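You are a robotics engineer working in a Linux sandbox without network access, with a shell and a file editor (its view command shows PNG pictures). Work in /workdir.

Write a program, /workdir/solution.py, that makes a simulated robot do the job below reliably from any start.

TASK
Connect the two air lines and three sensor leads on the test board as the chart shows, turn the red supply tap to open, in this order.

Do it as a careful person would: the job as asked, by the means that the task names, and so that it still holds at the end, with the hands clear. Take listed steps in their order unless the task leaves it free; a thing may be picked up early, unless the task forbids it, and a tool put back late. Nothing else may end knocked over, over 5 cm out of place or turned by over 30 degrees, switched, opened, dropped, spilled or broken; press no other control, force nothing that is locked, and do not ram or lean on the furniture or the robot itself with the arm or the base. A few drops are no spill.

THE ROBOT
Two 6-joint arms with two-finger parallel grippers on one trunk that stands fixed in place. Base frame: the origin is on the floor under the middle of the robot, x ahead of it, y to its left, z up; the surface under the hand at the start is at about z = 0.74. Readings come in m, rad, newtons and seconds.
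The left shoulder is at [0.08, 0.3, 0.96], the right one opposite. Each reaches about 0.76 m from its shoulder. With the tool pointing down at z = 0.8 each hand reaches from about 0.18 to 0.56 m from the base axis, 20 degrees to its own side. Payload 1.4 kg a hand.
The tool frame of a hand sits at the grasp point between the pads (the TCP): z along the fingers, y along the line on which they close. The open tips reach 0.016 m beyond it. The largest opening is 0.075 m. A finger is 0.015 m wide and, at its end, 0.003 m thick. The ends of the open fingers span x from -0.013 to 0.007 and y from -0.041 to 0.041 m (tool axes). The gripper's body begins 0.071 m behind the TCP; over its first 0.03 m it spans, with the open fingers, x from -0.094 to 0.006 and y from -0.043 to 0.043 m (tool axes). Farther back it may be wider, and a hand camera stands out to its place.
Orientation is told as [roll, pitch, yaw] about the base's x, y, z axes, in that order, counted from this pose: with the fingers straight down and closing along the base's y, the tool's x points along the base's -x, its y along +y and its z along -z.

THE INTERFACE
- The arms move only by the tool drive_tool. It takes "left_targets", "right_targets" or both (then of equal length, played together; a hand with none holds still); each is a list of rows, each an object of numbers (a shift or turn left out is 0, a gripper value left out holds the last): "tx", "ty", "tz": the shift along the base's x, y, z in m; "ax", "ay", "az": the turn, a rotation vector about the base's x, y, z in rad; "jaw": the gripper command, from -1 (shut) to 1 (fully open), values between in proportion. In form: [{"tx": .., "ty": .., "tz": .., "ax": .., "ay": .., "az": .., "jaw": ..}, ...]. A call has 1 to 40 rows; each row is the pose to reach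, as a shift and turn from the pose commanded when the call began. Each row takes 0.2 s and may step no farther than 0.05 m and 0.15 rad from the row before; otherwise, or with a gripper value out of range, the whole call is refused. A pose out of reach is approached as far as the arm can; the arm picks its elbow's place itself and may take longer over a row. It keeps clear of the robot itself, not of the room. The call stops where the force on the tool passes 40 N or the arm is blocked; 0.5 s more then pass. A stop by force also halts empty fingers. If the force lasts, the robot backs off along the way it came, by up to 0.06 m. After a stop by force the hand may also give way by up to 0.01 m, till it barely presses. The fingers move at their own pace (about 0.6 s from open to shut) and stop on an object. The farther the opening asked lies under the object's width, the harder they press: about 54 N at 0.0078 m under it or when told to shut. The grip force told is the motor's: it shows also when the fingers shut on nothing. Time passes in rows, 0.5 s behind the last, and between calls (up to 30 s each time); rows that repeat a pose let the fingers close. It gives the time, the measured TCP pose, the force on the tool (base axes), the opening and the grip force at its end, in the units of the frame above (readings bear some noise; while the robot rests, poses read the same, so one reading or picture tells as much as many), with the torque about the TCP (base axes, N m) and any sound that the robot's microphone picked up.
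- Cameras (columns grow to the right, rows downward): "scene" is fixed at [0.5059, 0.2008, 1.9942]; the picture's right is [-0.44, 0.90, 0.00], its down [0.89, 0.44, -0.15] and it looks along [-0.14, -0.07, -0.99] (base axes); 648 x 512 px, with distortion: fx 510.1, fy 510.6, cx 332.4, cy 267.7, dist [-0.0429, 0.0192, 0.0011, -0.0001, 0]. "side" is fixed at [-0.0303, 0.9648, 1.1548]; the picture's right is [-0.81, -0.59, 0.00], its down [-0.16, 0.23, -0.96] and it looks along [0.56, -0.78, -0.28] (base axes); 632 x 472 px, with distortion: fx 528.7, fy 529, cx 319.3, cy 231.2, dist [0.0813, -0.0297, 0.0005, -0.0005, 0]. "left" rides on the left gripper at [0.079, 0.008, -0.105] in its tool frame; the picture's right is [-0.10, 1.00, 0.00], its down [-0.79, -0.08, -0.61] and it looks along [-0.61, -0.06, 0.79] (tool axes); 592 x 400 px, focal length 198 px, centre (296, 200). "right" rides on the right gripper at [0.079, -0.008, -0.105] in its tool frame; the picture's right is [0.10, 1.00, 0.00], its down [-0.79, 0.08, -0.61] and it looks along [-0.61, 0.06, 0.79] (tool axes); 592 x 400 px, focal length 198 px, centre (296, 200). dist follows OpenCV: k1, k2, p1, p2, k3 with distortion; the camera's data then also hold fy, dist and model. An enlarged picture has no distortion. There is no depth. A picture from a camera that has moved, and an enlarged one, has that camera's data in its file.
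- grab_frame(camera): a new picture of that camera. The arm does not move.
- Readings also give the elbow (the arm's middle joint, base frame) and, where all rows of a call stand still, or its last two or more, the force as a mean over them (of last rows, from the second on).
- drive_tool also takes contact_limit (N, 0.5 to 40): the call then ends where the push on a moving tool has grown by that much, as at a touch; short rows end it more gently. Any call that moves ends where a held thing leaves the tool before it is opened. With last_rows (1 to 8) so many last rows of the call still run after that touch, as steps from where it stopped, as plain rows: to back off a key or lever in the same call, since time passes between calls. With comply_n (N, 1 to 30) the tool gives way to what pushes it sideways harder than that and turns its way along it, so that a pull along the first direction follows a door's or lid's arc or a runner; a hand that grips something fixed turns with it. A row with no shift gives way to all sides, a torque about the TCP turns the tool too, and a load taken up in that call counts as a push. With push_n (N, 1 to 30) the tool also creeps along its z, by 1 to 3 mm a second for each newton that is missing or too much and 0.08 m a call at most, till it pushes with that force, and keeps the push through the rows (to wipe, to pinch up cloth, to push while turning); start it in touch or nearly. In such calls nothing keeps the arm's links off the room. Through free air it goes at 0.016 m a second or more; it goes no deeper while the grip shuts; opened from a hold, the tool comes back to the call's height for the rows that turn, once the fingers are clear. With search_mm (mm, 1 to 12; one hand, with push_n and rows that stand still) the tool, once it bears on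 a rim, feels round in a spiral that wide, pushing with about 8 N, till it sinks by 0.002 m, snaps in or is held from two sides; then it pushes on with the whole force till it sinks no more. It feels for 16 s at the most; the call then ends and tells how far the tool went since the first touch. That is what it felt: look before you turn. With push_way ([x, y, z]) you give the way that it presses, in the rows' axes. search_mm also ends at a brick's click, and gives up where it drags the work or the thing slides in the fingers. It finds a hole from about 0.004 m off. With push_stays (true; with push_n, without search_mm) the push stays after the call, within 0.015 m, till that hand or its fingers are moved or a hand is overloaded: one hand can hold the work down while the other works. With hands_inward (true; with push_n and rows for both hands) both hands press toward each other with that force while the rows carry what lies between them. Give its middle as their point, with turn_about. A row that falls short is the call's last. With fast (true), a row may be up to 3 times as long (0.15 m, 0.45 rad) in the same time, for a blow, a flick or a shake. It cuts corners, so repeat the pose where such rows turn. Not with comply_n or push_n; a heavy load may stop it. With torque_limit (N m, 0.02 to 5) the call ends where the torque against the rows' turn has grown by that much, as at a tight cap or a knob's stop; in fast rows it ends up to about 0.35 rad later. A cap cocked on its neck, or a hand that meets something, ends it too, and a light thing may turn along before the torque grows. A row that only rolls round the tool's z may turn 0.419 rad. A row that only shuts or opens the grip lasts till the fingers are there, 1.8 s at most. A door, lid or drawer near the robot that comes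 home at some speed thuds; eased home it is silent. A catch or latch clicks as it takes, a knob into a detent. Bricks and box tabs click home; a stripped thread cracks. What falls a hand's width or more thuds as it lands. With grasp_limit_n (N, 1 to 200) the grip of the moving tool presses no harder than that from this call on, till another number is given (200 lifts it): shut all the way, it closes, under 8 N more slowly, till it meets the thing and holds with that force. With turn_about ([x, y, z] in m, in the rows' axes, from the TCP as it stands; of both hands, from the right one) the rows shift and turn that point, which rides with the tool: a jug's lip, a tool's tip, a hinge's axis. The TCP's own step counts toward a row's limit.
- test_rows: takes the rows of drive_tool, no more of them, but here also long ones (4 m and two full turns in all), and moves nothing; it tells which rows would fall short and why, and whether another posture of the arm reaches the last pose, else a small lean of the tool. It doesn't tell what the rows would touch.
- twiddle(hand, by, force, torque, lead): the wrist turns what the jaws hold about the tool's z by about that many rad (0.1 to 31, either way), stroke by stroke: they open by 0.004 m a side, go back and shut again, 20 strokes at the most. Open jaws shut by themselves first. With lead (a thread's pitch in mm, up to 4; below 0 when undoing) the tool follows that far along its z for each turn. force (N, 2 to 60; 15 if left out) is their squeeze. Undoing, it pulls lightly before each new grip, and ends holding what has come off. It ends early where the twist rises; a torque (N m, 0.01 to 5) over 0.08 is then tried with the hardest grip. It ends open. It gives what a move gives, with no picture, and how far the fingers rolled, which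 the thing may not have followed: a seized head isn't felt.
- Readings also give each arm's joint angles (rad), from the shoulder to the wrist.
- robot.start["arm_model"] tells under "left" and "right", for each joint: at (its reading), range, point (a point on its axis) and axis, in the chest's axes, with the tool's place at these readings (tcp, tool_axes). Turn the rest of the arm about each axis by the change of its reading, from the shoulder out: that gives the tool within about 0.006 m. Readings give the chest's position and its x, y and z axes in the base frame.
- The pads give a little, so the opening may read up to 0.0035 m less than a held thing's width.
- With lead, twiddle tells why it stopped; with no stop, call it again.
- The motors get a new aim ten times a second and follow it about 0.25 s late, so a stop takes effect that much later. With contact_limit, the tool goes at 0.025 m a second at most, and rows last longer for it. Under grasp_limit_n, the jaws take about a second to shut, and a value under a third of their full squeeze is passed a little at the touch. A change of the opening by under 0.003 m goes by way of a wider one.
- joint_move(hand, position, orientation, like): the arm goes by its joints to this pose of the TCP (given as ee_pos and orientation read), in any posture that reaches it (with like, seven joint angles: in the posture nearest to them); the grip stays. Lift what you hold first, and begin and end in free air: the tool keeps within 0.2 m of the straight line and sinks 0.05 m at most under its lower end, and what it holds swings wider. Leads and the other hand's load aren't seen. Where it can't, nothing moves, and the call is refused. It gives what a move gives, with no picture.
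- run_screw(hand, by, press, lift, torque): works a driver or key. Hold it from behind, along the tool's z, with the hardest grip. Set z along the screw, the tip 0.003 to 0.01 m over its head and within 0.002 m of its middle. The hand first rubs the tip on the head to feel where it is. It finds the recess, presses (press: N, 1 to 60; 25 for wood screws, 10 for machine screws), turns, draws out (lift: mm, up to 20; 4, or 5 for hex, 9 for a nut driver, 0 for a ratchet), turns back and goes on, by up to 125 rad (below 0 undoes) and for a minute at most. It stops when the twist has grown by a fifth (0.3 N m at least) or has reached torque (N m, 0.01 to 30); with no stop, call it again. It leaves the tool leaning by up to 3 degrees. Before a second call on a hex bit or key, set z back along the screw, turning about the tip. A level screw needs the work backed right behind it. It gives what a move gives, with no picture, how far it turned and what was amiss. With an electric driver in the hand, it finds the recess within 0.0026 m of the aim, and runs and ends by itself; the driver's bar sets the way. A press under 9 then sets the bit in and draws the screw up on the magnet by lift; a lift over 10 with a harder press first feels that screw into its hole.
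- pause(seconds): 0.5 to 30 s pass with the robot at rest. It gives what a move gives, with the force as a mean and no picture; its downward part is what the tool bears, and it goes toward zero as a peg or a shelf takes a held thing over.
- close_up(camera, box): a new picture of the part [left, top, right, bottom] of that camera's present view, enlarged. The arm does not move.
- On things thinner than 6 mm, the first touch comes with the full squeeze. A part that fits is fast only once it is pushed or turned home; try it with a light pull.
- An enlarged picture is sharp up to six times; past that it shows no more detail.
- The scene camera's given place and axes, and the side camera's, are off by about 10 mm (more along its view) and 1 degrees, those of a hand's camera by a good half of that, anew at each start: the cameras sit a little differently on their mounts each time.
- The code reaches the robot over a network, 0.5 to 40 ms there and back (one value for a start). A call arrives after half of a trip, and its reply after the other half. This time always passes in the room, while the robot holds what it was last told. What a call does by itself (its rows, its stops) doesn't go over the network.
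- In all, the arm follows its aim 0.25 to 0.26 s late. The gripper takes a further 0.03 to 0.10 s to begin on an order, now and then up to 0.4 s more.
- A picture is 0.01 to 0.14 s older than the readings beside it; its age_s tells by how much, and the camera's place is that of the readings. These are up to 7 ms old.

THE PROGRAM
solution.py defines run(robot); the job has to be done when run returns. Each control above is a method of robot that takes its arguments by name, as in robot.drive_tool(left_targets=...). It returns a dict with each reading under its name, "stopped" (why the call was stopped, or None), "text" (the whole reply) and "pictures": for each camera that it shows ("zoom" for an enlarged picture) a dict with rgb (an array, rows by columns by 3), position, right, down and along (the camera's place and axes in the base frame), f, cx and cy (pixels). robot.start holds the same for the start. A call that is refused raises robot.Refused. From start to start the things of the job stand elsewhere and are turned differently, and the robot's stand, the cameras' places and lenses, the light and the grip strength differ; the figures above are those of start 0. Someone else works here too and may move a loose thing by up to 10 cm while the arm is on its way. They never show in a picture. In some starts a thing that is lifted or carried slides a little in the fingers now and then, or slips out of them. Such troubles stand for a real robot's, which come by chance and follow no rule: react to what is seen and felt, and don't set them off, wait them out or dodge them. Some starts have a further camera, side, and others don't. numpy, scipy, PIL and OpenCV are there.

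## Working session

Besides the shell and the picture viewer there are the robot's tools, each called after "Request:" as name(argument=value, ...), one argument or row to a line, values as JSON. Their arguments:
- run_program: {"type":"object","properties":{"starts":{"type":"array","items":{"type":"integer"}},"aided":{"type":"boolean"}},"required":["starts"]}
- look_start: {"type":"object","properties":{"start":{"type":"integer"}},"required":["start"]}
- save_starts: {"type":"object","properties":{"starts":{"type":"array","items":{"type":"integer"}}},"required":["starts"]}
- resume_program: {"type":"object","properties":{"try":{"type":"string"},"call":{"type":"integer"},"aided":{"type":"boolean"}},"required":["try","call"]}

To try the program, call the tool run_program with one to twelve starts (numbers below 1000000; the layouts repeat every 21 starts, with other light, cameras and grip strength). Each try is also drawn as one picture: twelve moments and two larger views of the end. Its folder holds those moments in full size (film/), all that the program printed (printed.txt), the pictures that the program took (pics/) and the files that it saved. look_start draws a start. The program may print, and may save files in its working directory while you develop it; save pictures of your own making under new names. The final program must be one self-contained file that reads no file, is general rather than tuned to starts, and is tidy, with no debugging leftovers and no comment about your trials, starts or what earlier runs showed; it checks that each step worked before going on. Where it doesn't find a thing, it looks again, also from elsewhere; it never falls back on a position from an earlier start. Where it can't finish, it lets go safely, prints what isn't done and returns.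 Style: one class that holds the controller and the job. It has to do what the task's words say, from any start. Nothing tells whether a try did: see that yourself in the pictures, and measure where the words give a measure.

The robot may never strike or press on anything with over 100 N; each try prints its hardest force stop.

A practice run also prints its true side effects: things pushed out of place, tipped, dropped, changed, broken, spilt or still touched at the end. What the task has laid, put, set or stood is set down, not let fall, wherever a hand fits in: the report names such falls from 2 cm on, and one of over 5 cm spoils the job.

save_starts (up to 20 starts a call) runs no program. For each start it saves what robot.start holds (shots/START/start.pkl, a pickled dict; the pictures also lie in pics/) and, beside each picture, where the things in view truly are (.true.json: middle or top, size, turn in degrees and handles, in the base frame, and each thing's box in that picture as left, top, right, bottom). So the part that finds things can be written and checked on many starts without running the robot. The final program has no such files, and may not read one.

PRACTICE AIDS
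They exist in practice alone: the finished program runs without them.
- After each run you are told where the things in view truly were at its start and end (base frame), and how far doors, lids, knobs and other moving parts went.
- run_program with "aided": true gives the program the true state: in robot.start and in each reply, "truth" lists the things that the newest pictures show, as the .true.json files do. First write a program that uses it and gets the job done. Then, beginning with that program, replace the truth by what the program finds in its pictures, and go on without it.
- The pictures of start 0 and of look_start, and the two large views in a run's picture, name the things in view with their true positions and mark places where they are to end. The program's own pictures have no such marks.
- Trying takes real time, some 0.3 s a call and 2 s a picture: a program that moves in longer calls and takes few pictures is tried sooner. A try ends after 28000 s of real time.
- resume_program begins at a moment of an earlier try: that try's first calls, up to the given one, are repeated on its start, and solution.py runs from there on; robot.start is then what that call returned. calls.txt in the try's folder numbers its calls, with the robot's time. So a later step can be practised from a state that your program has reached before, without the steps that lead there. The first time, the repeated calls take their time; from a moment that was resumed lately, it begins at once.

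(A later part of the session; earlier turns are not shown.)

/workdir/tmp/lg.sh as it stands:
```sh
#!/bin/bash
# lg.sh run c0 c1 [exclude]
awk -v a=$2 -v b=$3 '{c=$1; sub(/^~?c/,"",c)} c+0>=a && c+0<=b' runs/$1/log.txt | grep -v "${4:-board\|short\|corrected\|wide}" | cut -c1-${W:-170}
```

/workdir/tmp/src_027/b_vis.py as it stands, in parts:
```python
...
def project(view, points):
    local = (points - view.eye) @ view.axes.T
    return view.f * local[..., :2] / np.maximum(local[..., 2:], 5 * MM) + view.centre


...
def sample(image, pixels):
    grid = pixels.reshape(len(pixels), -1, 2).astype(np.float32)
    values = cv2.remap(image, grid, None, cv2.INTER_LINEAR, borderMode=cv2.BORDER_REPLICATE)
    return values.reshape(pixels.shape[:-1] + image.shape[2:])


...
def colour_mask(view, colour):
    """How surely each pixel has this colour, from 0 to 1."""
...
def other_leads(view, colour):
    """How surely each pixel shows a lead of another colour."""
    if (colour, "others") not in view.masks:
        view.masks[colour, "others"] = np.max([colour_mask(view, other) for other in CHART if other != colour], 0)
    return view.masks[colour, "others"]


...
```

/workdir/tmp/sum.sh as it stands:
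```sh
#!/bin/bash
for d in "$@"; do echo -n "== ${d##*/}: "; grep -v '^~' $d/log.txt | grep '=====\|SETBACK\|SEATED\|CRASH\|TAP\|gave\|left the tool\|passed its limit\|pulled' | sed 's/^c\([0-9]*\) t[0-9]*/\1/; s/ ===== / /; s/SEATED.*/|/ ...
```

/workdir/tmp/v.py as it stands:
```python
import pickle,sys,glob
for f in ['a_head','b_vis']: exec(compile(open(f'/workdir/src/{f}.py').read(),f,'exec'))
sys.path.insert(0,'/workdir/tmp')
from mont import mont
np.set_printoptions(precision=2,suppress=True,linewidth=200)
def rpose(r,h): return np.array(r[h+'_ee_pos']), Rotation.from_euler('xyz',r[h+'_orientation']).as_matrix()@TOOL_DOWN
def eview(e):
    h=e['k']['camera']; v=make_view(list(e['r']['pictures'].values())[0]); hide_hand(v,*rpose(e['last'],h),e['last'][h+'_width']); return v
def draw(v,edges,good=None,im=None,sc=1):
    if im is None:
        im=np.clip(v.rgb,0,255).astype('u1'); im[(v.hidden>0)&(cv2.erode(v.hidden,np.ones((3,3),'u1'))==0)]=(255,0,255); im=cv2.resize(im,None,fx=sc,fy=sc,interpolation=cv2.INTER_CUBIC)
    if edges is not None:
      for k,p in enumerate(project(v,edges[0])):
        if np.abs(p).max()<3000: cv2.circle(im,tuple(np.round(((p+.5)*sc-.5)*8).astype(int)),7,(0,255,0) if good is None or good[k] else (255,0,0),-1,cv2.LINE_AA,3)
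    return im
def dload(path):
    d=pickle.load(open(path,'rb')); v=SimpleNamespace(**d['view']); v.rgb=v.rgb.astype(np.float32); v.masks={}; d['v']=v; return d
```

```bash
cd /workdir && W=200 tmp/lg.sh 028_start4 740 1100 'short\|wide\|board\|tip\|sight\|found\|corrected' | cut -c1-170 | head -60; cat tmp/t_smoke.py | head -50
```

```text
c748 t1076 pressed 12 [-2.7 -1.7 -3.0] [-13.9 -0.4 0.8] ((377 -232 749 238) (423 -154 780 -1))
c752 t1081<326> held [8.1 -0.6 7.1] 34.1 was [7.7 -0.6 6.7] 35.8 0.265 0.75 13.4
c761 t1087 pressed 12 [-0.04 0.60 0.50] [-8.1 -0.5 -4.5] ((377 -232 749 238) (425 -151 782 -1))
c765 t1091<332> held [8.1 -0.6 7.1] 34.3 was [8.1 -0.6 7.1] 34.1 0.295 0.812 13.4
c776 t1097<338> held [7.8 -0.6 6.8] 35.6 was [8.1 -0.6 7.1] 34.3 0.232 0.688 13.4
c787 t1105<344> held [8.1 -0.5 7.1] 34.2 was [7.8 -0.6 6.8] 35.6 0.295 0.812 13.4
c792 t1108 pressed 12 [-2.7 -2.5 0.3] [-12.5 -1.1 0.2] ((377 -232 749 238) (423 -154 782 -2))
c794 t1111 SETBACK the grey plug did not latch in END
c794 t1111 rest [402 -259 746] 0
c794 t1111 lane 0 1 0.497
c795 t1117 carried ((344 -214 750 -69) (406 -256 777 -1))
c803 t1129 plans 1 [0.00] ((grey 119 [0.02 0.00] (20.1 [24.0 16.0 0.0])) (grey 123 [0.00 0.00] (0 [28.0 0.0 0.0]))) truth (((330 -212 748 -52) (379 -272 748 237)))
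c805 t1135 ===== grey END [352 -228 744] 145 [0.00 0.00] inward hoist regrip
c811 t1149<354> grip miss [5.5 -3.3 0.9] -0.164 0.58 742 [-3.7 1.4 18.1]
c813 t1151<355> grip miss [-4.4 -2.9 1.0] 0.226 0.677 742 [-1.5 0.8 10.9]
c815 t1153<356> grip miss [2.0 -2.5 -0.4] 0.563 0.589 744 [-1.9 0.9 11.3]
~c816 t1154 hold 13.5
c816 t1154 SETBACK there is no room for the grey plug
c832 t1180 plans 4 [0.00] ((grey 237 [0.00 0.00] (80 [28.0 0.0 57.3])) (grey 251 [0.00 0.27] (91.3 [28.0 16.0 57.3]))) truth (((350 -276 748 44) (463 -225 748 -56)))
c834 t1184<363> lost ((350 -276 748 44) (427 -236 748 -39))
c834 t1184 SETBACK the grey plug is not where it was
c841 t1192 plans 1 [0.00] ((grey 226 [0.00 0.00] (80 [28.0 0.0 57.3])) (grey 228 [0.42 0.00] (80 [28.0 0.0 57.3]))) truth (((350 -280 748 49) (395 -235 748 -13)))
c843 t1197 ===== grey END [380 -264 741] -122 [0.00 0.00] inward hoist regrip
c847 t1202<369> grip miss [2.6 -1.2 0.1] 0.0816 0.638 743 [-0.3 0.5 5.3]
~c848 t1203 hold 13.3
c848 t1203 SETBACK there is no room for the grey plug
c855 t1220 plans 1 [0.00] ((grey 256 [0.00 0.00] (80 [28.0 0.0 57.3])) (grey 262 [0.00 0.26] (115 [28.0 16.0 57.3]))) truth (((354 -280 748 59) (431 -191 748 -32)))
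c857 t1223<373> trace grey 0 33 [527 -297 741]
c857 t1223 ===== TUG grey [396 -250 741] -148 rest 25 clutter 0.000567 [14.0 0.0 57.3] ((354 -280 748 59) (431 -191 748 -32))
c859 t1228<374> stretch [395 -249 741] -148 0.837
c861 t1230<375> stretch [394 -247 741] -143 0.825
c863 t1232<376> pinch [0.7 -1.4 2.2] [-1.7 -0.3 11.1]
c864 t1233 hold 3.5
c864 t1233 SETBACK there is no room for the grey plug
c871 t1249 plans 1 [0.00] ((grey 287 [0.00 0.00] (80 [28.0 0.0 57.3])) (grey 256 [0.00 0.20] (114 [32.0 8.0 57.3]))) truth (((355 -282 748 56) (431 -191 747 -30)))
c876 t1259<381> trace grey 0 33 [510 -339 741]
c876 t1259 ===== TUG grey [489 -222 741] 128 rest 35 clutter 0 [0.0 0.0 57.3] ((355 -282 748 56) (431 -191 747 -30))
c878 t1263<382> stretch [487 -224 741] 128 0.899
c880 t1265<383> stretch [486 -224 741] 128 0.886
c882 t1267<384> pinch [0.5 -0.1 3.0] [-0.1 -0.3 7.1]
c883 t1268 hold 2.9
c883 t1268 SETBACK there is no room for the grey plug
c887 t1285 SEATED (A B CAP JAW OPEN SHUT X1 X2)
c888 t1287 TAP False
import pickle,time,sys,os
os.makedirs('/tmp/smoke',exist_ok=True)
src=''.join(open(f'/workdir/src/{f}.py').read() for f in ['a_head','b_vis','c_kin','d_ctl','e_job'])
os.chdir('/tmp/smoke'); exec(compile(src+open('/workdir/tmp/dbg.py').read(),'all','exec')); os.chdir('/workdir')
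def dbg(*a,**k): print(*a) if not a[0].startswith(' ') else 0
def dload(path):
    d=pickle.load(open(path,'rb')); v=SimpleNamespace(**d['view']); v.rgb=v.rgb.astype(np.float32); v.masks={}; d['v']=v; return d
start=pickle.load(open('shots/1/start.pkl','rb'))
class J(BoardJob):
    def joints(s,arm): return arm.aim if arm.aim is not None else BoardJob.joints(s,arm)
    def width(s,arm): return s.w
    def drive(s,arm,aims,opening=None,**o):
        arm.aim=aims[-1]; A=np.array(aims); print('   drive',len(aims),np.round(forward(arm,aims[-1])[0]*1000),'spare %.2f'%min((A-arm.limits[0]).min(),(arm.limits[1]-A).min()),'step %.2f'%np.abs(np.diff(A,axis=0)).max()); 
        if opening is not None: s.w=max(opening,0.014)
        return True
    def look(s,arm,point=None,zoom=1): return s.v
j=J(SimpleNamespace(start=start)); j.w=0.014
for h,col,name,rear,ang,view in (('left','blue','A',(598,383,747),20,'runs/023_start6/d008.pkl'),('left','red','B',(400,560,747),75,'runs/023_start5/d008.pkl'),('right','yellow','JAW',(630,-255,747),-3,'runs/017_start4/d097.pkl'),('right','grey','END',(400,-540,747),-60,'runs/017_start4/d097.pkl')):
  for curl in (1,-1):
    j.curls[col]=curl; nm={'A':'OPEN','B':'SHUT'}.get(name,name) if curl<0 else name; print('-----',nm,curl)
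    arm=j.arms[h]; j.v=dload(view)['v']; j.views=[j.v]; arm.board=(np.array([0.449,0.165,0.783]),np.eye(3))
    plug=SimpleNamespace(colour=col,rear=np.array(rear)*MM,axis=heading(ang*DEG)); g=plan_grip(arm,plug,set()); print(np.array(g.way)/DEG)
    arm.aim=posture(arm,*grip_pose(plug,*g.way))[0]; j.take_hold(arm,plug,(0.01,0.017)); t=time.time()
    j.hoist(arm,*j.socket_pose(arm,nm,np.array([-28,0,10])*MM,0)); print(time.time()-t)
```

```bash
cd /workdir && W=200 tmp/lg.sh 028_start4 640 795 'short\|wide\|board\|held\|sight\|found\|corrected' | sed 's/ t[0-9]* / /; s/\] \[.*\]$/]/; s/((377[^)]*)//' | cut -c1-90 | paste - - - | column -t -s$'\t' | cut -c1-200; cat tmp/presses.py
```

```text
import sys,re,numpy as np,pickle
sys.path.insert(0,'tmp'); from raw import raw
SOCK={"SHUT":135.9,"OPEN":84.0,"A":26.0,"B":-26.0,"X1":-89.3,"X2":-140.6,"X3":-192.0,"CAP":-256.2,"JAW":-312.5,"END":-368.8}
COL=dict(A='blue',OPEN='blue',B='red',SHUT='red',X1='yellow',JAW='yellow',X2='green',CAP='green',X3='grey',END='grey')
rows=[]
for d in sys.argv[1:]:
    R=raw(d); tap=None
    for c in R:
        for t in R[c][2].get('truth') or []:
            if 'tap' in t['name']: tap=np.array(t['centre'])*1000
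        if tap is not None: break
    if tap is None: continue
    def true(c,n):
        P=[t for t in R[c][2].get('truth') or [] if t['name'].startswith(COL[n]) and 'plug' in t['name']]
        if not P: return np.full(3,np.nan)
        s=tap+[-45,SOCK[n],-52]; air=COL[n] in('blue','red')
        t=min(P,key=lambda t:np.linalg.norm(np.array(t['centre'])*1000-s)); a=np.radians(t['yaw']+90)
        return np.array(t['centre'])*1000+(27.5 if air else 25)*np.array([np.cos(a),np.sin(a),0])-s
    name=None; last=None; cur=None; n=0
    for l in open(d+'/log.txt'):
        w=l.lstrip('~').split()
        if len(w)<4: continue
        if w[2]=='=====': name=w[4]; last=None; k=0; n=0
        elif name not in SOCK: continue
        elif w[2]=='tip':
            v=re.findall(r'\[(.*?)\]',l); last=dict(est=np.array(v[0].split(),float),ang=np.array(v[1].split(),float),true=true(int(w[0][1:]),name),name=name,run=d[5:],c=w[0],after=[],snap=0); n+=1
        elif w[2] in('pressed','snap'):
            if last: cur=last; cur['k']=k; cur['n']=n; n=0; k+=1; rows.append(cur); last=None
            if cur is None: continue
            if w[2]=='snap': cur['snap']=int(w[3])
            else: cur['after'].append((np.array(re.search(r'\[(.*?)\]',l).group(1).split(),float),true(int(w[0][1:]),name)))
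pickle.dump(rows,open('tmp/presses.pkl','wb'))
np.set_printoptions(precision=1,suppress=True,linewidth=200)
for nm in SOCK:
    S=[r for r in rows if r['name']==nm]; F=[r for r in S if r['k']==0]
    print(nm,'first',len(F),'ok',sum(r['snap']>0 for r in F),'by force',[sum(r['snap']==f for r in S) for f in (12,20,27,0)],'mean tips %.1f'%np.mean([r['n'] for r in F]),'err',np.nanmedian([r['est']-r['true'] for r in F],0))bash: column: command not found
```

```bash
cd /workdir && W=200 tmp/lg.sh 028_start4 640 795 'short\|wide\|board\|sight\|found\|corrected' | sed 's/ t[0-9]* / /; s/ t[0-9]*<.*held.*/ H/; s/\] \[.*\]$/]/; s/((377[^)]*)//; s/^c[0-9]* //; s/^tip //' | cut -c1-90 | tr '\n' ' ' | sed 's/pressed/\npressed/g'
```

```text
carried ((373 -226 750 245) (387 -159 797 0)) H [-10.2 -0.4 -0.1] [-2.7 -0.4 0.2] [-1.9 -1.6 0.3] [-1.9 -1.5 0.4] [-1.8 -1.4 0.7] H [-6.7 -3.1 1.7] [-2.3 -1.0 2.1] [-1.7 -0.4 0.4] 
pressed 12 [-0.55 0.12 0.44] [-7.5 -0.3 -4.4]  (424 -152 782 0)) H [-4.9 -3.0 3.6] [-1.9 0.1 1.2] [-1.39 0.05 0.97] 
pressed 12 [2.8 0.2 1.2] [-9.0 -0.3 -3.9]  (428 -152 783 0)) H [2.4 0.2 0.7] [2.4 0.2 0.7] [2.3 0.2 0.7] [2.0 0.2 0.9] [2.0 0.2 0.6] H [-6.3 -1.4 2.4] [-6.1 -1.2 -2.5] [-4.3 -0.4 -2.5] [-3.1 -1.1 -1.9] [-4.9 -2.2 -2.4] H [-11.0 -4.4 -2.9] [-3.0 -3.0 -2.0] [-3.6 -3.7 -2.1] [-3.3 -2.7 -1.1] 
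pressed 12 [-2.7 -2.6 -0.4] [-11.2 -0.6 -1.1]  (423 -154 782 -2)) H [-12.4 -3.0 -2.6] [-2.3 0.9 1.3] [-3.0 1.0 2.5] [-2.5 0.2 2.2] [-2.1 0.4 1.0] 
pressed 12 [1.9 0.4 0.3] [-10.0 -1.4 -4.8]  (427 -152 782 -1)) H [-7.2 -4.0 -3.6] [-2.9 -1.9 -2.7] [-2.9 -1.8 -1.8] [-3.2 -1.9 -3.2] [-2.8 -1.9 -4.4] H [-7.9 -4.0 -2.4] [-2.9 -1.6 -2.1] [-2.8 -1.5 -1.9] [-2.9 -1.6 -2.4] [-2.8 -1.7 -3.1] 
pressed 12 [-2.7 -1.7 -3.0] [-13.9 -0.4 0.8]  (423 -154 780 -1)) H [-3.5 -2.6 2.4] [-2.7 -2.0 -0.5] [-2.3 1.4 0.3] [-2.1 0.6 0.3] 
pressed 12 [-0.04 0.60 0.50] [-8.1 -0.5 -4.5]  (425 -151 782 -1)) H [-6.2 -2.7 1.3] [-3.2 -2.1 0.1] [-2.6 -2.0 0.3] [-2.5 -2.2 -0.3] [-2.7 -2.3 -0.6] H [-6.9 -4.2 -0.4] [-2.8 -2.1 -0.9] [-2.9 -3.7 -1.0] [-2.7 -3.6 -1.3] [-3.0 -3.5 -1.1] H [-5.9 -4.1 1.2] [-3.0 -2.7 -0.1] 
pressed 12 [-2.7 -2.5 0.3] [-12.5 -1.1 0.2]  (423 -154 782 -2)) SETBACK the grey plug did not latch in END rest [402 -259 746] 0 lane 0 1 0.497 carried ((344 -214 750 -69) (406 -256 777 -1)) 
```

```bash
cd /workdir && tmp/sum.sh runs/026_start6 runs/028_start6; grep -h 'hoist \[\|aloft\|carried' runs/028_start6/log.txt | cut -c1-130 | head -48; python3 tmp/presses.py runs/028_*
```

```text
== 026_start6: 34 B [541 458] 5 H;68 SHUT [399 230] 20;100 A [598 384] 20 [0.06 0.00] H;175 UNPLUG A [28.0 0.0 0.0] ((436 191 782 0) (261 153 533 255));179 SETBACK the blue plug is not where it was;205 UNPLUG A [28.0 0.0 0.0] ((436 191 782 0) (261 153 533 255));209 SETBACK the blue plug is not where it was;238 UNPLUG A [28.0 0.0 0.0] ((436 191 782 0) (261 153 533 255));242 SETBACK the blue plug is not where it was;272 UNPLUG A [28.0 0.0 0.0] ((436 191 782 0) (261 153 533 255));276 SETBACK the blue plug is not where it was;306 UNPLUG A [28.0 0.0 0.0] ((436 191 782 0) (261 153 533 255));310 SETBACK the blue plug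 is not where it was;338 UNPLUG A [28.0 0.0 0.0] ((436 191 782 0) (261 153 533 255));342 SETBACK the blue plug is not where it was;372 UNPLUG A [28.0 0.0 0.0] ((436 191 782 0) (261 153 533 255));376 SETBACK the blue plug is not where it was;405 UNPLUG A [28.0 0.0 0.0] ((436 191 782 0) (261 153 533 255));409 SETBACK the blue plug is not where it was;413 |;446 CAP [472 -368] 4 H;480 X2 [336 -286] -48;513 JAW [594 -270] -16 H;545 X1 [336 -364] -58;582 END [358 -519] 17 H;614 X3 [330 -377] -47;654 |;655 TAP False; presses: 1 1 3 0 0 0 0 0 0 0 0 1 1 1 1 1 1
== 028_start6: 35 SHUT [536 508] 5 inward H;145 B [333 142] -59 inward;175 OPEN [597 383] 19 [0.04 0.00] inward H;232 UNPLUG OPEN [28.0 0.0 0.0] ((436 249 782 0) (262 210 534 256));240 pulled 42 [35.4 0.5 -3.4] snappop 13.6 ((401 249 784 0) (254 215 507 246));290 UNPLUG OPEN [28.0 0.0 0.0] ((436 249 782 0) (260 214 533 255));298 pulled 42 [36.2 -0.7 -1.2] snappop 13.7 ((400 251 782 1) (253 215 507 245));369 UNPLUG OPEN [28.0 0.0 0.0] ((436 249 782 0) (260 213 534 255));377 pulled 42 [36.7 -0.0 -3.3] snappop 13.3 ((400 250 784 1) (250 216 507 243));447 UNPLUG OPEN [28.0 0.0 0.0] ((436 249 782 -1) (261 214 533 257));455 pulled 42 [35.9 -0.4 -3.0] snappop 13.1 ((400 251 784 1) (251 214 508 245));645 UNPLUG OPEN [28.0 0.0 0.0] ((436 249 782 1) (259 211 533 256));653 pulled 42 [35.6 0.6 -3.4] snappop 13.7 ((401 249 785 0) (252 214 508 246));700 UNPLUG OPEN [28.0 0.0 0.0] ((436 249 782 -1) (259 216 533 254));708 pulled 42 [35.6 0.6 -4.0] snappop 13.7 ((401 250 785 0) (249 217 507 243));849 A [284 115] -70 inward;894 |;927 JAW [579 -317] -16 inward H;964 X1 [348 -39] 26 inward;994 CAP [476 -417] 4 inward H;1041 X2 [343 -9] 26 inward;1068 END [372 -565] 17 inward H;1115 X3 [315 32] 56 [0.02 0.72] inward;1252 |;1257 SETBACK socket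 A is not to be seen;1285 TAP True; presses: 5 1 1 1 2 2 7 1 5 1 1 1 1 1 1 5
c40 t51 hoist [407 -15 746] 0.0279
c42 t65 carried ((547 506 1351 9) (519 476 937 195))
c42 t65 aloft (((605 379 749 18) (626 315 748 17)) ((547 506 1351 9) (519 476 937 195)))
c44 t80 carried ((406 -32 1249 -24) (347 -46 847 168))
c46 t97 carried ((390 298 793 0) (326 121 748 -53))
c152 t197 carried ((436 301 782 0) (394 142 795 0))
c182 t230 hoist [408 -66 746] 0.664
c184 t244 carried ((598 374 1350 -3) (573 368 935 144))
c184 t244 aloft (((598 374 1350 -3) (573 368 935 144)) ((436 301 782 0) (436 139 782 0)))
c186 t258 carried ((410 -86 1248 -30) (336 -56 842 116))
c189 t276 carried ((391 247 792 1) (238 223 502 227))
c240 t330 hoist [367 573 746] 0.928
c242 t344 carried ((412 247 1351 -12) (353 240 940 134))
c242 t344 aloft (((412 247 1351 -12) (353 240 940 134)) ((436 301 782 0) (436 139 782 0)))
c244 t354 carried ((372 583 1264 14) (313 553 856 160))
c247 t372 carried ((381 252 794 0) (231 228 496 219))
c298 t425 hoist [407 -66 745] 0.75
c300 t439 carried ((411 251 1352 -12) (352 242 941 133))
c300 t439 aloft (((411 251 1352 -12) (352 242 941 133)) ((436 301 782 0) (436 139 782 0)))
c302 t449 carried ((402 -82 1261 -31) (327 -59 856 115))
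c305 t467 carried ((382 254 801 1) (232 227 498 215))
c377 t539 hoist [367 574 745] 0.915
c379 t552 carried ((410 248 1353 -14) (351 242 942 131))
c379 t552 aloft (((410 248 1353 -14) (351 242 942 131)) ((436 301 782 0) (436 139 782 0)))
c381 t563 carried ((371 584 1262 12) (310 551 854 156))
c384 t581 carried ((382 253 797 0) (228 230 497 217))
c455 t651 hoist [407 -65 746] 0.786
c457 t664 carried ((411 252 1355 -14) (335 252 947 128))
c457 t664 aloft (((411 252 1355 -14) (335 252 947 128)) ((436 301 782 0) (436 139 782 0)))
c459 t675 carried ((400 -80 1259 -33) (326 -58 853 112))
c462 t693 carried ((381 255 804 1) (229 230 498 214))
c653 t849 hoist [366 573 746] 0.966
c655 t862 carried ((410 248 1353 -14) (352 242 941 131))
c655 t862 aloft (((410 248 1353 -14) (352 242 941 131)) ((436 301 782 0) (436 139 782 -1)))
c657 t873 carried ((368 581 1266 12) (314 552 858 159))
c660 t891 carried ((382 253 796 0) (229 231 497 218))
c708 t943 hoist [407 -65 746] 0.79
c710 t956 carried ((414 249 1351 -11) (357 242 940 134))
c710 t956 aloft (((414 249 1351 -11) (357 242 940 134)) ((436 301 782 0) (436 139 782 -1)))
c712 t967 carried ((401 -81 1261 -31) (333 -71 856 118))
c715 t985 carried ((381 255 805 1) (268 95 748 -80))
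c857 t1117 carried ((436 249 782 0) (393 190 792 0))
c932 t1200 hoist [399 72 747] 0
c934 t1214 carried ((588 -314 923 180) (601 -311 1347 -1))
c934 t1214 aloft (((588 -314 923 180) (601 -311 1347 -1)) ((490 -361 747 5) (495 -411 747 5)) ((380 -507 747 17) (394 -555 747 17)
c936 t1226 carried ((381 79 829 205) (413 87 1249 24))
c938 t1242 carried ((364 -32 748 28) (395 -145 792 1))
c971 t1285 carried ((398 72 791 0) (433 -146 782 -1))
SHUT first 8 ok 3 by force [0, 6, 2, 11] mean tips 6.6 err [ 1.1 -0.2 -1.5]
OPEN first 15 ok 7 by force [0, 13, 1, 24] mean tips 5.7 err [ 0.   0.  -1.1]
A first 9 ok 9 by force [0, 9, 0, 0] mean tips 4.0 err [ 0.8  0.3 -0.3]
B first 8 ok 7 by force [0, 7, 0, 5] mean tips 2.5 err [ 1.1 -0.  -1.2]
X1 first 8 ok 8 by force [0, 8, 0, 0] mean tips 4.1 err [ 0.6 -0.2 -1.5]
X2 first 8 ok 6 by force [0, 8, 0, 4] mean tips 8.9 err [ 0.5 -0.4 -1.5]
X3 first 7 ok 3 by force [0, 5, 0, 13] mean tips 4.7 err [ 0.6 -1.  -1.5]
CAP first 9 ok 7 by force [0, 9, 0, 3] mean tips 5.6 err [ 0.5 -1.1 -0.9]
JAW first 8 ok 5 by force [0, 8, 0, 6] mean tips 7.6 err [ 1.  -1.  -0.9]
END first 9 ok 6 by force [0, 7, 1, 10] mean tips 4.4 err [ 1.5 -1.3 -0.8]
```

```bash
cd /workdir && sed -n '1,18p;/^def colour_mask/,/^def image_edges/p' src/b_vis.py; ls runs/028_start6 | grep wide | head -12 | tr '\n' ' '; cat > tmp/t_crowd.py <<'E'
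exec(open('tmp/v.py').read())
import glob
ims=[]
for f in sys.argv[1:]:
    v=dload(f)['v']; g=colour_mask(v,'grey')
    ims+= [np.clip(v.rgb,0,255).astype('u1'), np.dstack([g*255]*3).astype('u1')]
    print(f, v.white)
rows=[np.hstack(ims[i:i+4]) for i in range(0,len(ims),4)]
cv2.imwrite('tmp/o.png',cv2.resize(np.vstack(rows),None,fx=.55,fy=.55,interpolation=cv2.INTER_AREA)[...,::-1])
E
python3 tmp/t_crowd.py $(ls runs/028_start6/*wide.jpg | sed -n '1p;4p;7p;9p' | sed 's/_wide.jpg/.pkl/')
```

```text
# ---------------------------------------------------------------------------------- pictures

def make_view(picture, white=None):
    """A picture with its camera, balanced so that the table is neutral."""
    rgb = picture["rgb"].astype(np.float32)
    if white is None:
        pixels = rgb[::4, ::4].reshape(-1, 3)
        top, low = pixels.max(1), pixels.min(1)
        pale = pixels[(top > 90) & (top < 250) & (low > 0.72 * top)]
        white = np.median(pale / pale.mean(1, keepdims=True), 0) if len(pale) > 200 else np.ones(3)
    axes = Rotation.from_matrix(np.array([picture["right"], picture["down"], picture["along"]])).as_matrix()
    rgb = np.minimum(rgb / np.float32(white), np.float32(255 / max(white)))
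    return SimpleNamespace(rgb=rgb, white=white, axes=axes, eye=np.array(picture["position"]),
                           f=picture["f"], centre=np.array([picture["cx"], picture["cy"]]) - 0.5,
                           hidden=np.zeros(rgb.shape[:2], np.uint8), masks={})


def colour_mask(view, colour):
    """How surely each pixel has this colour, from 0 to 1."""
    if colour not in view.masks:
        smooth = cv2.GaussianBlur(view.rgb, (0, 0), 1.0 if colour == "grey" else 0.6)
        red, green, blue = np.moveaxis(np.log(smooth + 8), -1, 0)
        cool, leafy = blue - red, green - (red + blue) / 2
        bright = smooth.max(-1)
        if colour == "grey":
            neutral = np.where((np.abs(cool) < 0.14) & (np.abs(leafy) < 0.08) & (bright > 70), cool, 0)
            step = max(int(view.f / 50), 1)
            ground = ndimage.percentile_filter(neutral[::step, ::step], 35, 15)
            cool = cool - cv2.resize(ground, cool.shape[::-1])
            mask = np.clip((cool - 0.025) / 0.03, 0, 1) * (cool < 0.3) * (np.abs(leafy) < 0.09) * (bright > 50)
        else:
            hue, spread, least = HUES[colour]
            aside = np.abs(wrap(np.arctan2(leafy, cool) - hue))
            mask = (np.clip((np.hypot(cool, leafy) / least - 0.8) / 0.4, 0, 1)
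                    * np.clip((spread - aside) / (3 * DEG) + 0.5, 0, 1) * (bright > 35))
        view.masks[colour] = mask.astype(np.float32) * (view.hidden == 0)
    return view.masks[colour]


def silhouette(view, colour):
    """The picture with nothing in it but the shapes of this colour."""
    return colour_mask(view, colour)[..., None] * np.float32(60 * unit(np.array(OPPONENT[colour], float)))


def image_edges(view, edges):
d008_wide.jpg d011_wide.jpg d059_wide.jpg d061_wide.jpg d062_wide.jpg d072_wide.jpg d073_wide.jpg d087_wide.jpg d090_wide.jpg d091_wide.jpg d093_wide.jpg d094_wide.jpg runs/028_start6/d008.pkl [1.02 1.01 0.97]
runs/028_start6/d061.pkl [1.02 1.01 0.97]
runs/028_start6/d073.pkl [1.02 1.01 0.97]
runs/028_start6/d090.pkl [1.02 1.01 0.97]
```

View /workdir/tmp/o.png

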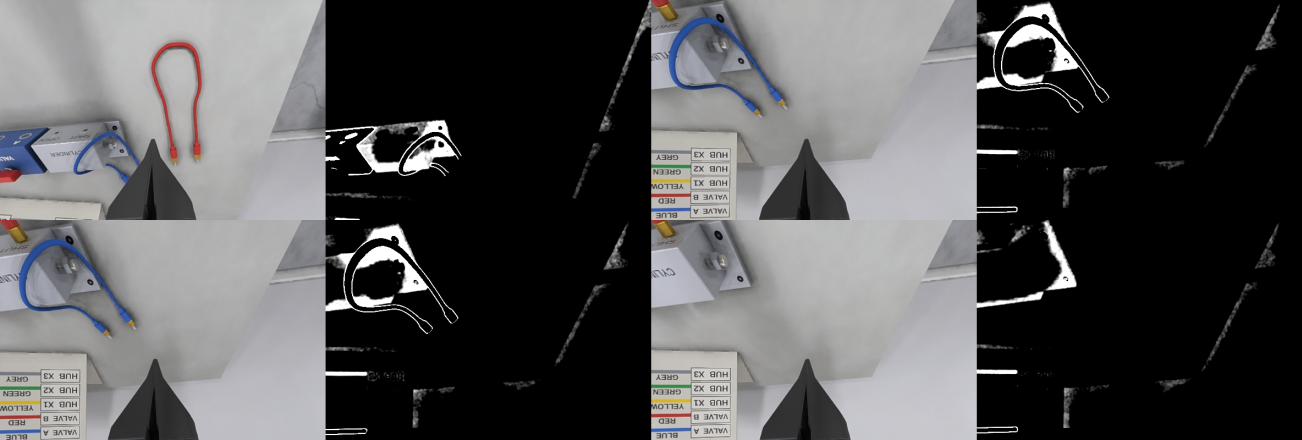

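```bash
cd /workdir && sed -n '/^def project/,/^def fill_hull/p' src/b_vis.py; cat > tmp/t_crowd.py <<'E'
exec(open('tmp/v.py').read())
import re
ims=[]
for l in open('runs/028_start6/log.txt'):
    m=re.match(r'~c(\d+) t\d+<(\d+)> wide',l)
    if m and 195<int(m.group(1))<235:
        v=dload('runs/028_start6/d%03d.pkl'%int(m.group(2)))['v']
        out=[]
        im=np.clip(v.rgb,0,255).astype('u1'); im[other_leads(v,'blue')>0.5]=(255,0,255)
        for spot in ((367,573,746),(407,-65,746)):
            patch=np.array(spot)*MM+np.array(list(product(np.arange(-30,31,5),np.arange(-30,31,5),[0])))*MM
            out.append([round(float(sample(colour_mask(v,c),project(v,patch)).mean()),2) for c in CHART])
            for p in project(v,patch):
                if np.abs(p).max()<2000: cv2.circle(im,tuple(p.astype(int)),1,(0,255,0))
        print(m.group(2),out); ims.append(im)
ims+=[ims[0]*0]*(8-len(ims))
cv2.imwrite('tmp/o.png',cv2.resize(np.vstack([np.hstack(ims[:4]),np.hstack(ims[4:8])]),None,fx=.55,fy=.55,interpolation=cv2.INTER_AREA)[...,::-1])
E
python3 tmp/t_crowd.py
```

```text
def project(view, points):
    local = (points - view.eye) @ view.axes.T
    return view.f * local[..., :2] / np.maximum(local[..., 2:], 5 * MM) + view.centre


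def depth_of(view, points):
    return (points - view.eye) @ view.axes[2]


def ray(view, pixels):
    """Direction through a pixel, scaled to a depth of one."""
    flat = (np.asarray(pixels, float) - view.centre) / view.f
    return np.concatenate([flat, np.ones_like(flat[..., :1])], -1) @ view.axes


def on_level(view, pixels, z):
    rays = ray(view, pixels)
    return view.eye + rays * (z - view.eye[2]) / np.minimum(rays[..., 2:], -1e-3)


def sample(image, pixels):
    grid = pixels.reshape(len(pixels), -1, 2).astype(np.float32)
    values = cv2.remap(image, grid, None, cv2.INTER_LINEAR, borderMode=cv2.BORDER_REPLICATE)
    return values.reshape(pixels.shape[:-1] + image.shape[2:])


def in_sight(view, pixels, margin=3):
    height, width = view.hidden.shape
    inside = np.all((pixels > margin) & (pixels < np.array([width, height]) - 1 - margin), axis=-1)
    return inside & (sample(view.hidden, pixels) == 0)


def fill_hull(view, mask, points):
87 [[0.0, 0.0, 0.0, 0.0, 0.0], [0.0, 0.0, 0.0, 0.0, 0.0]]
90 [[0.0, 0.0, 0.0, 0.0, 0.0], [0.0, 0.73, 0.0, 0.0, 0.07]]
91 [[0.0, 0.0, 0.0, 0.0, 0.0], [0.0, 0.0, 0.0, 0.0, 0.0]]
93 [[0.0, 0.0, 0.0, 0.0, 0.0], [0.0, 0.14, 0.0, 0.0, 0.0]]
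94 [[0.0, 0.0, 0.0, 0.0, 0.0], [1.0, 0.0, 0.0, 0.0, 0.0]]
95 [[0.0, 0.0, 0.0, 0.0, 0.0], [0.0, 0.12, 0.0, 0.0, 0.0]]
97 [[0.04, 0.93, 0.0, 0.0, 0.0], [0.0, 0.0, 0.0, 0.0, 0.0]]
```

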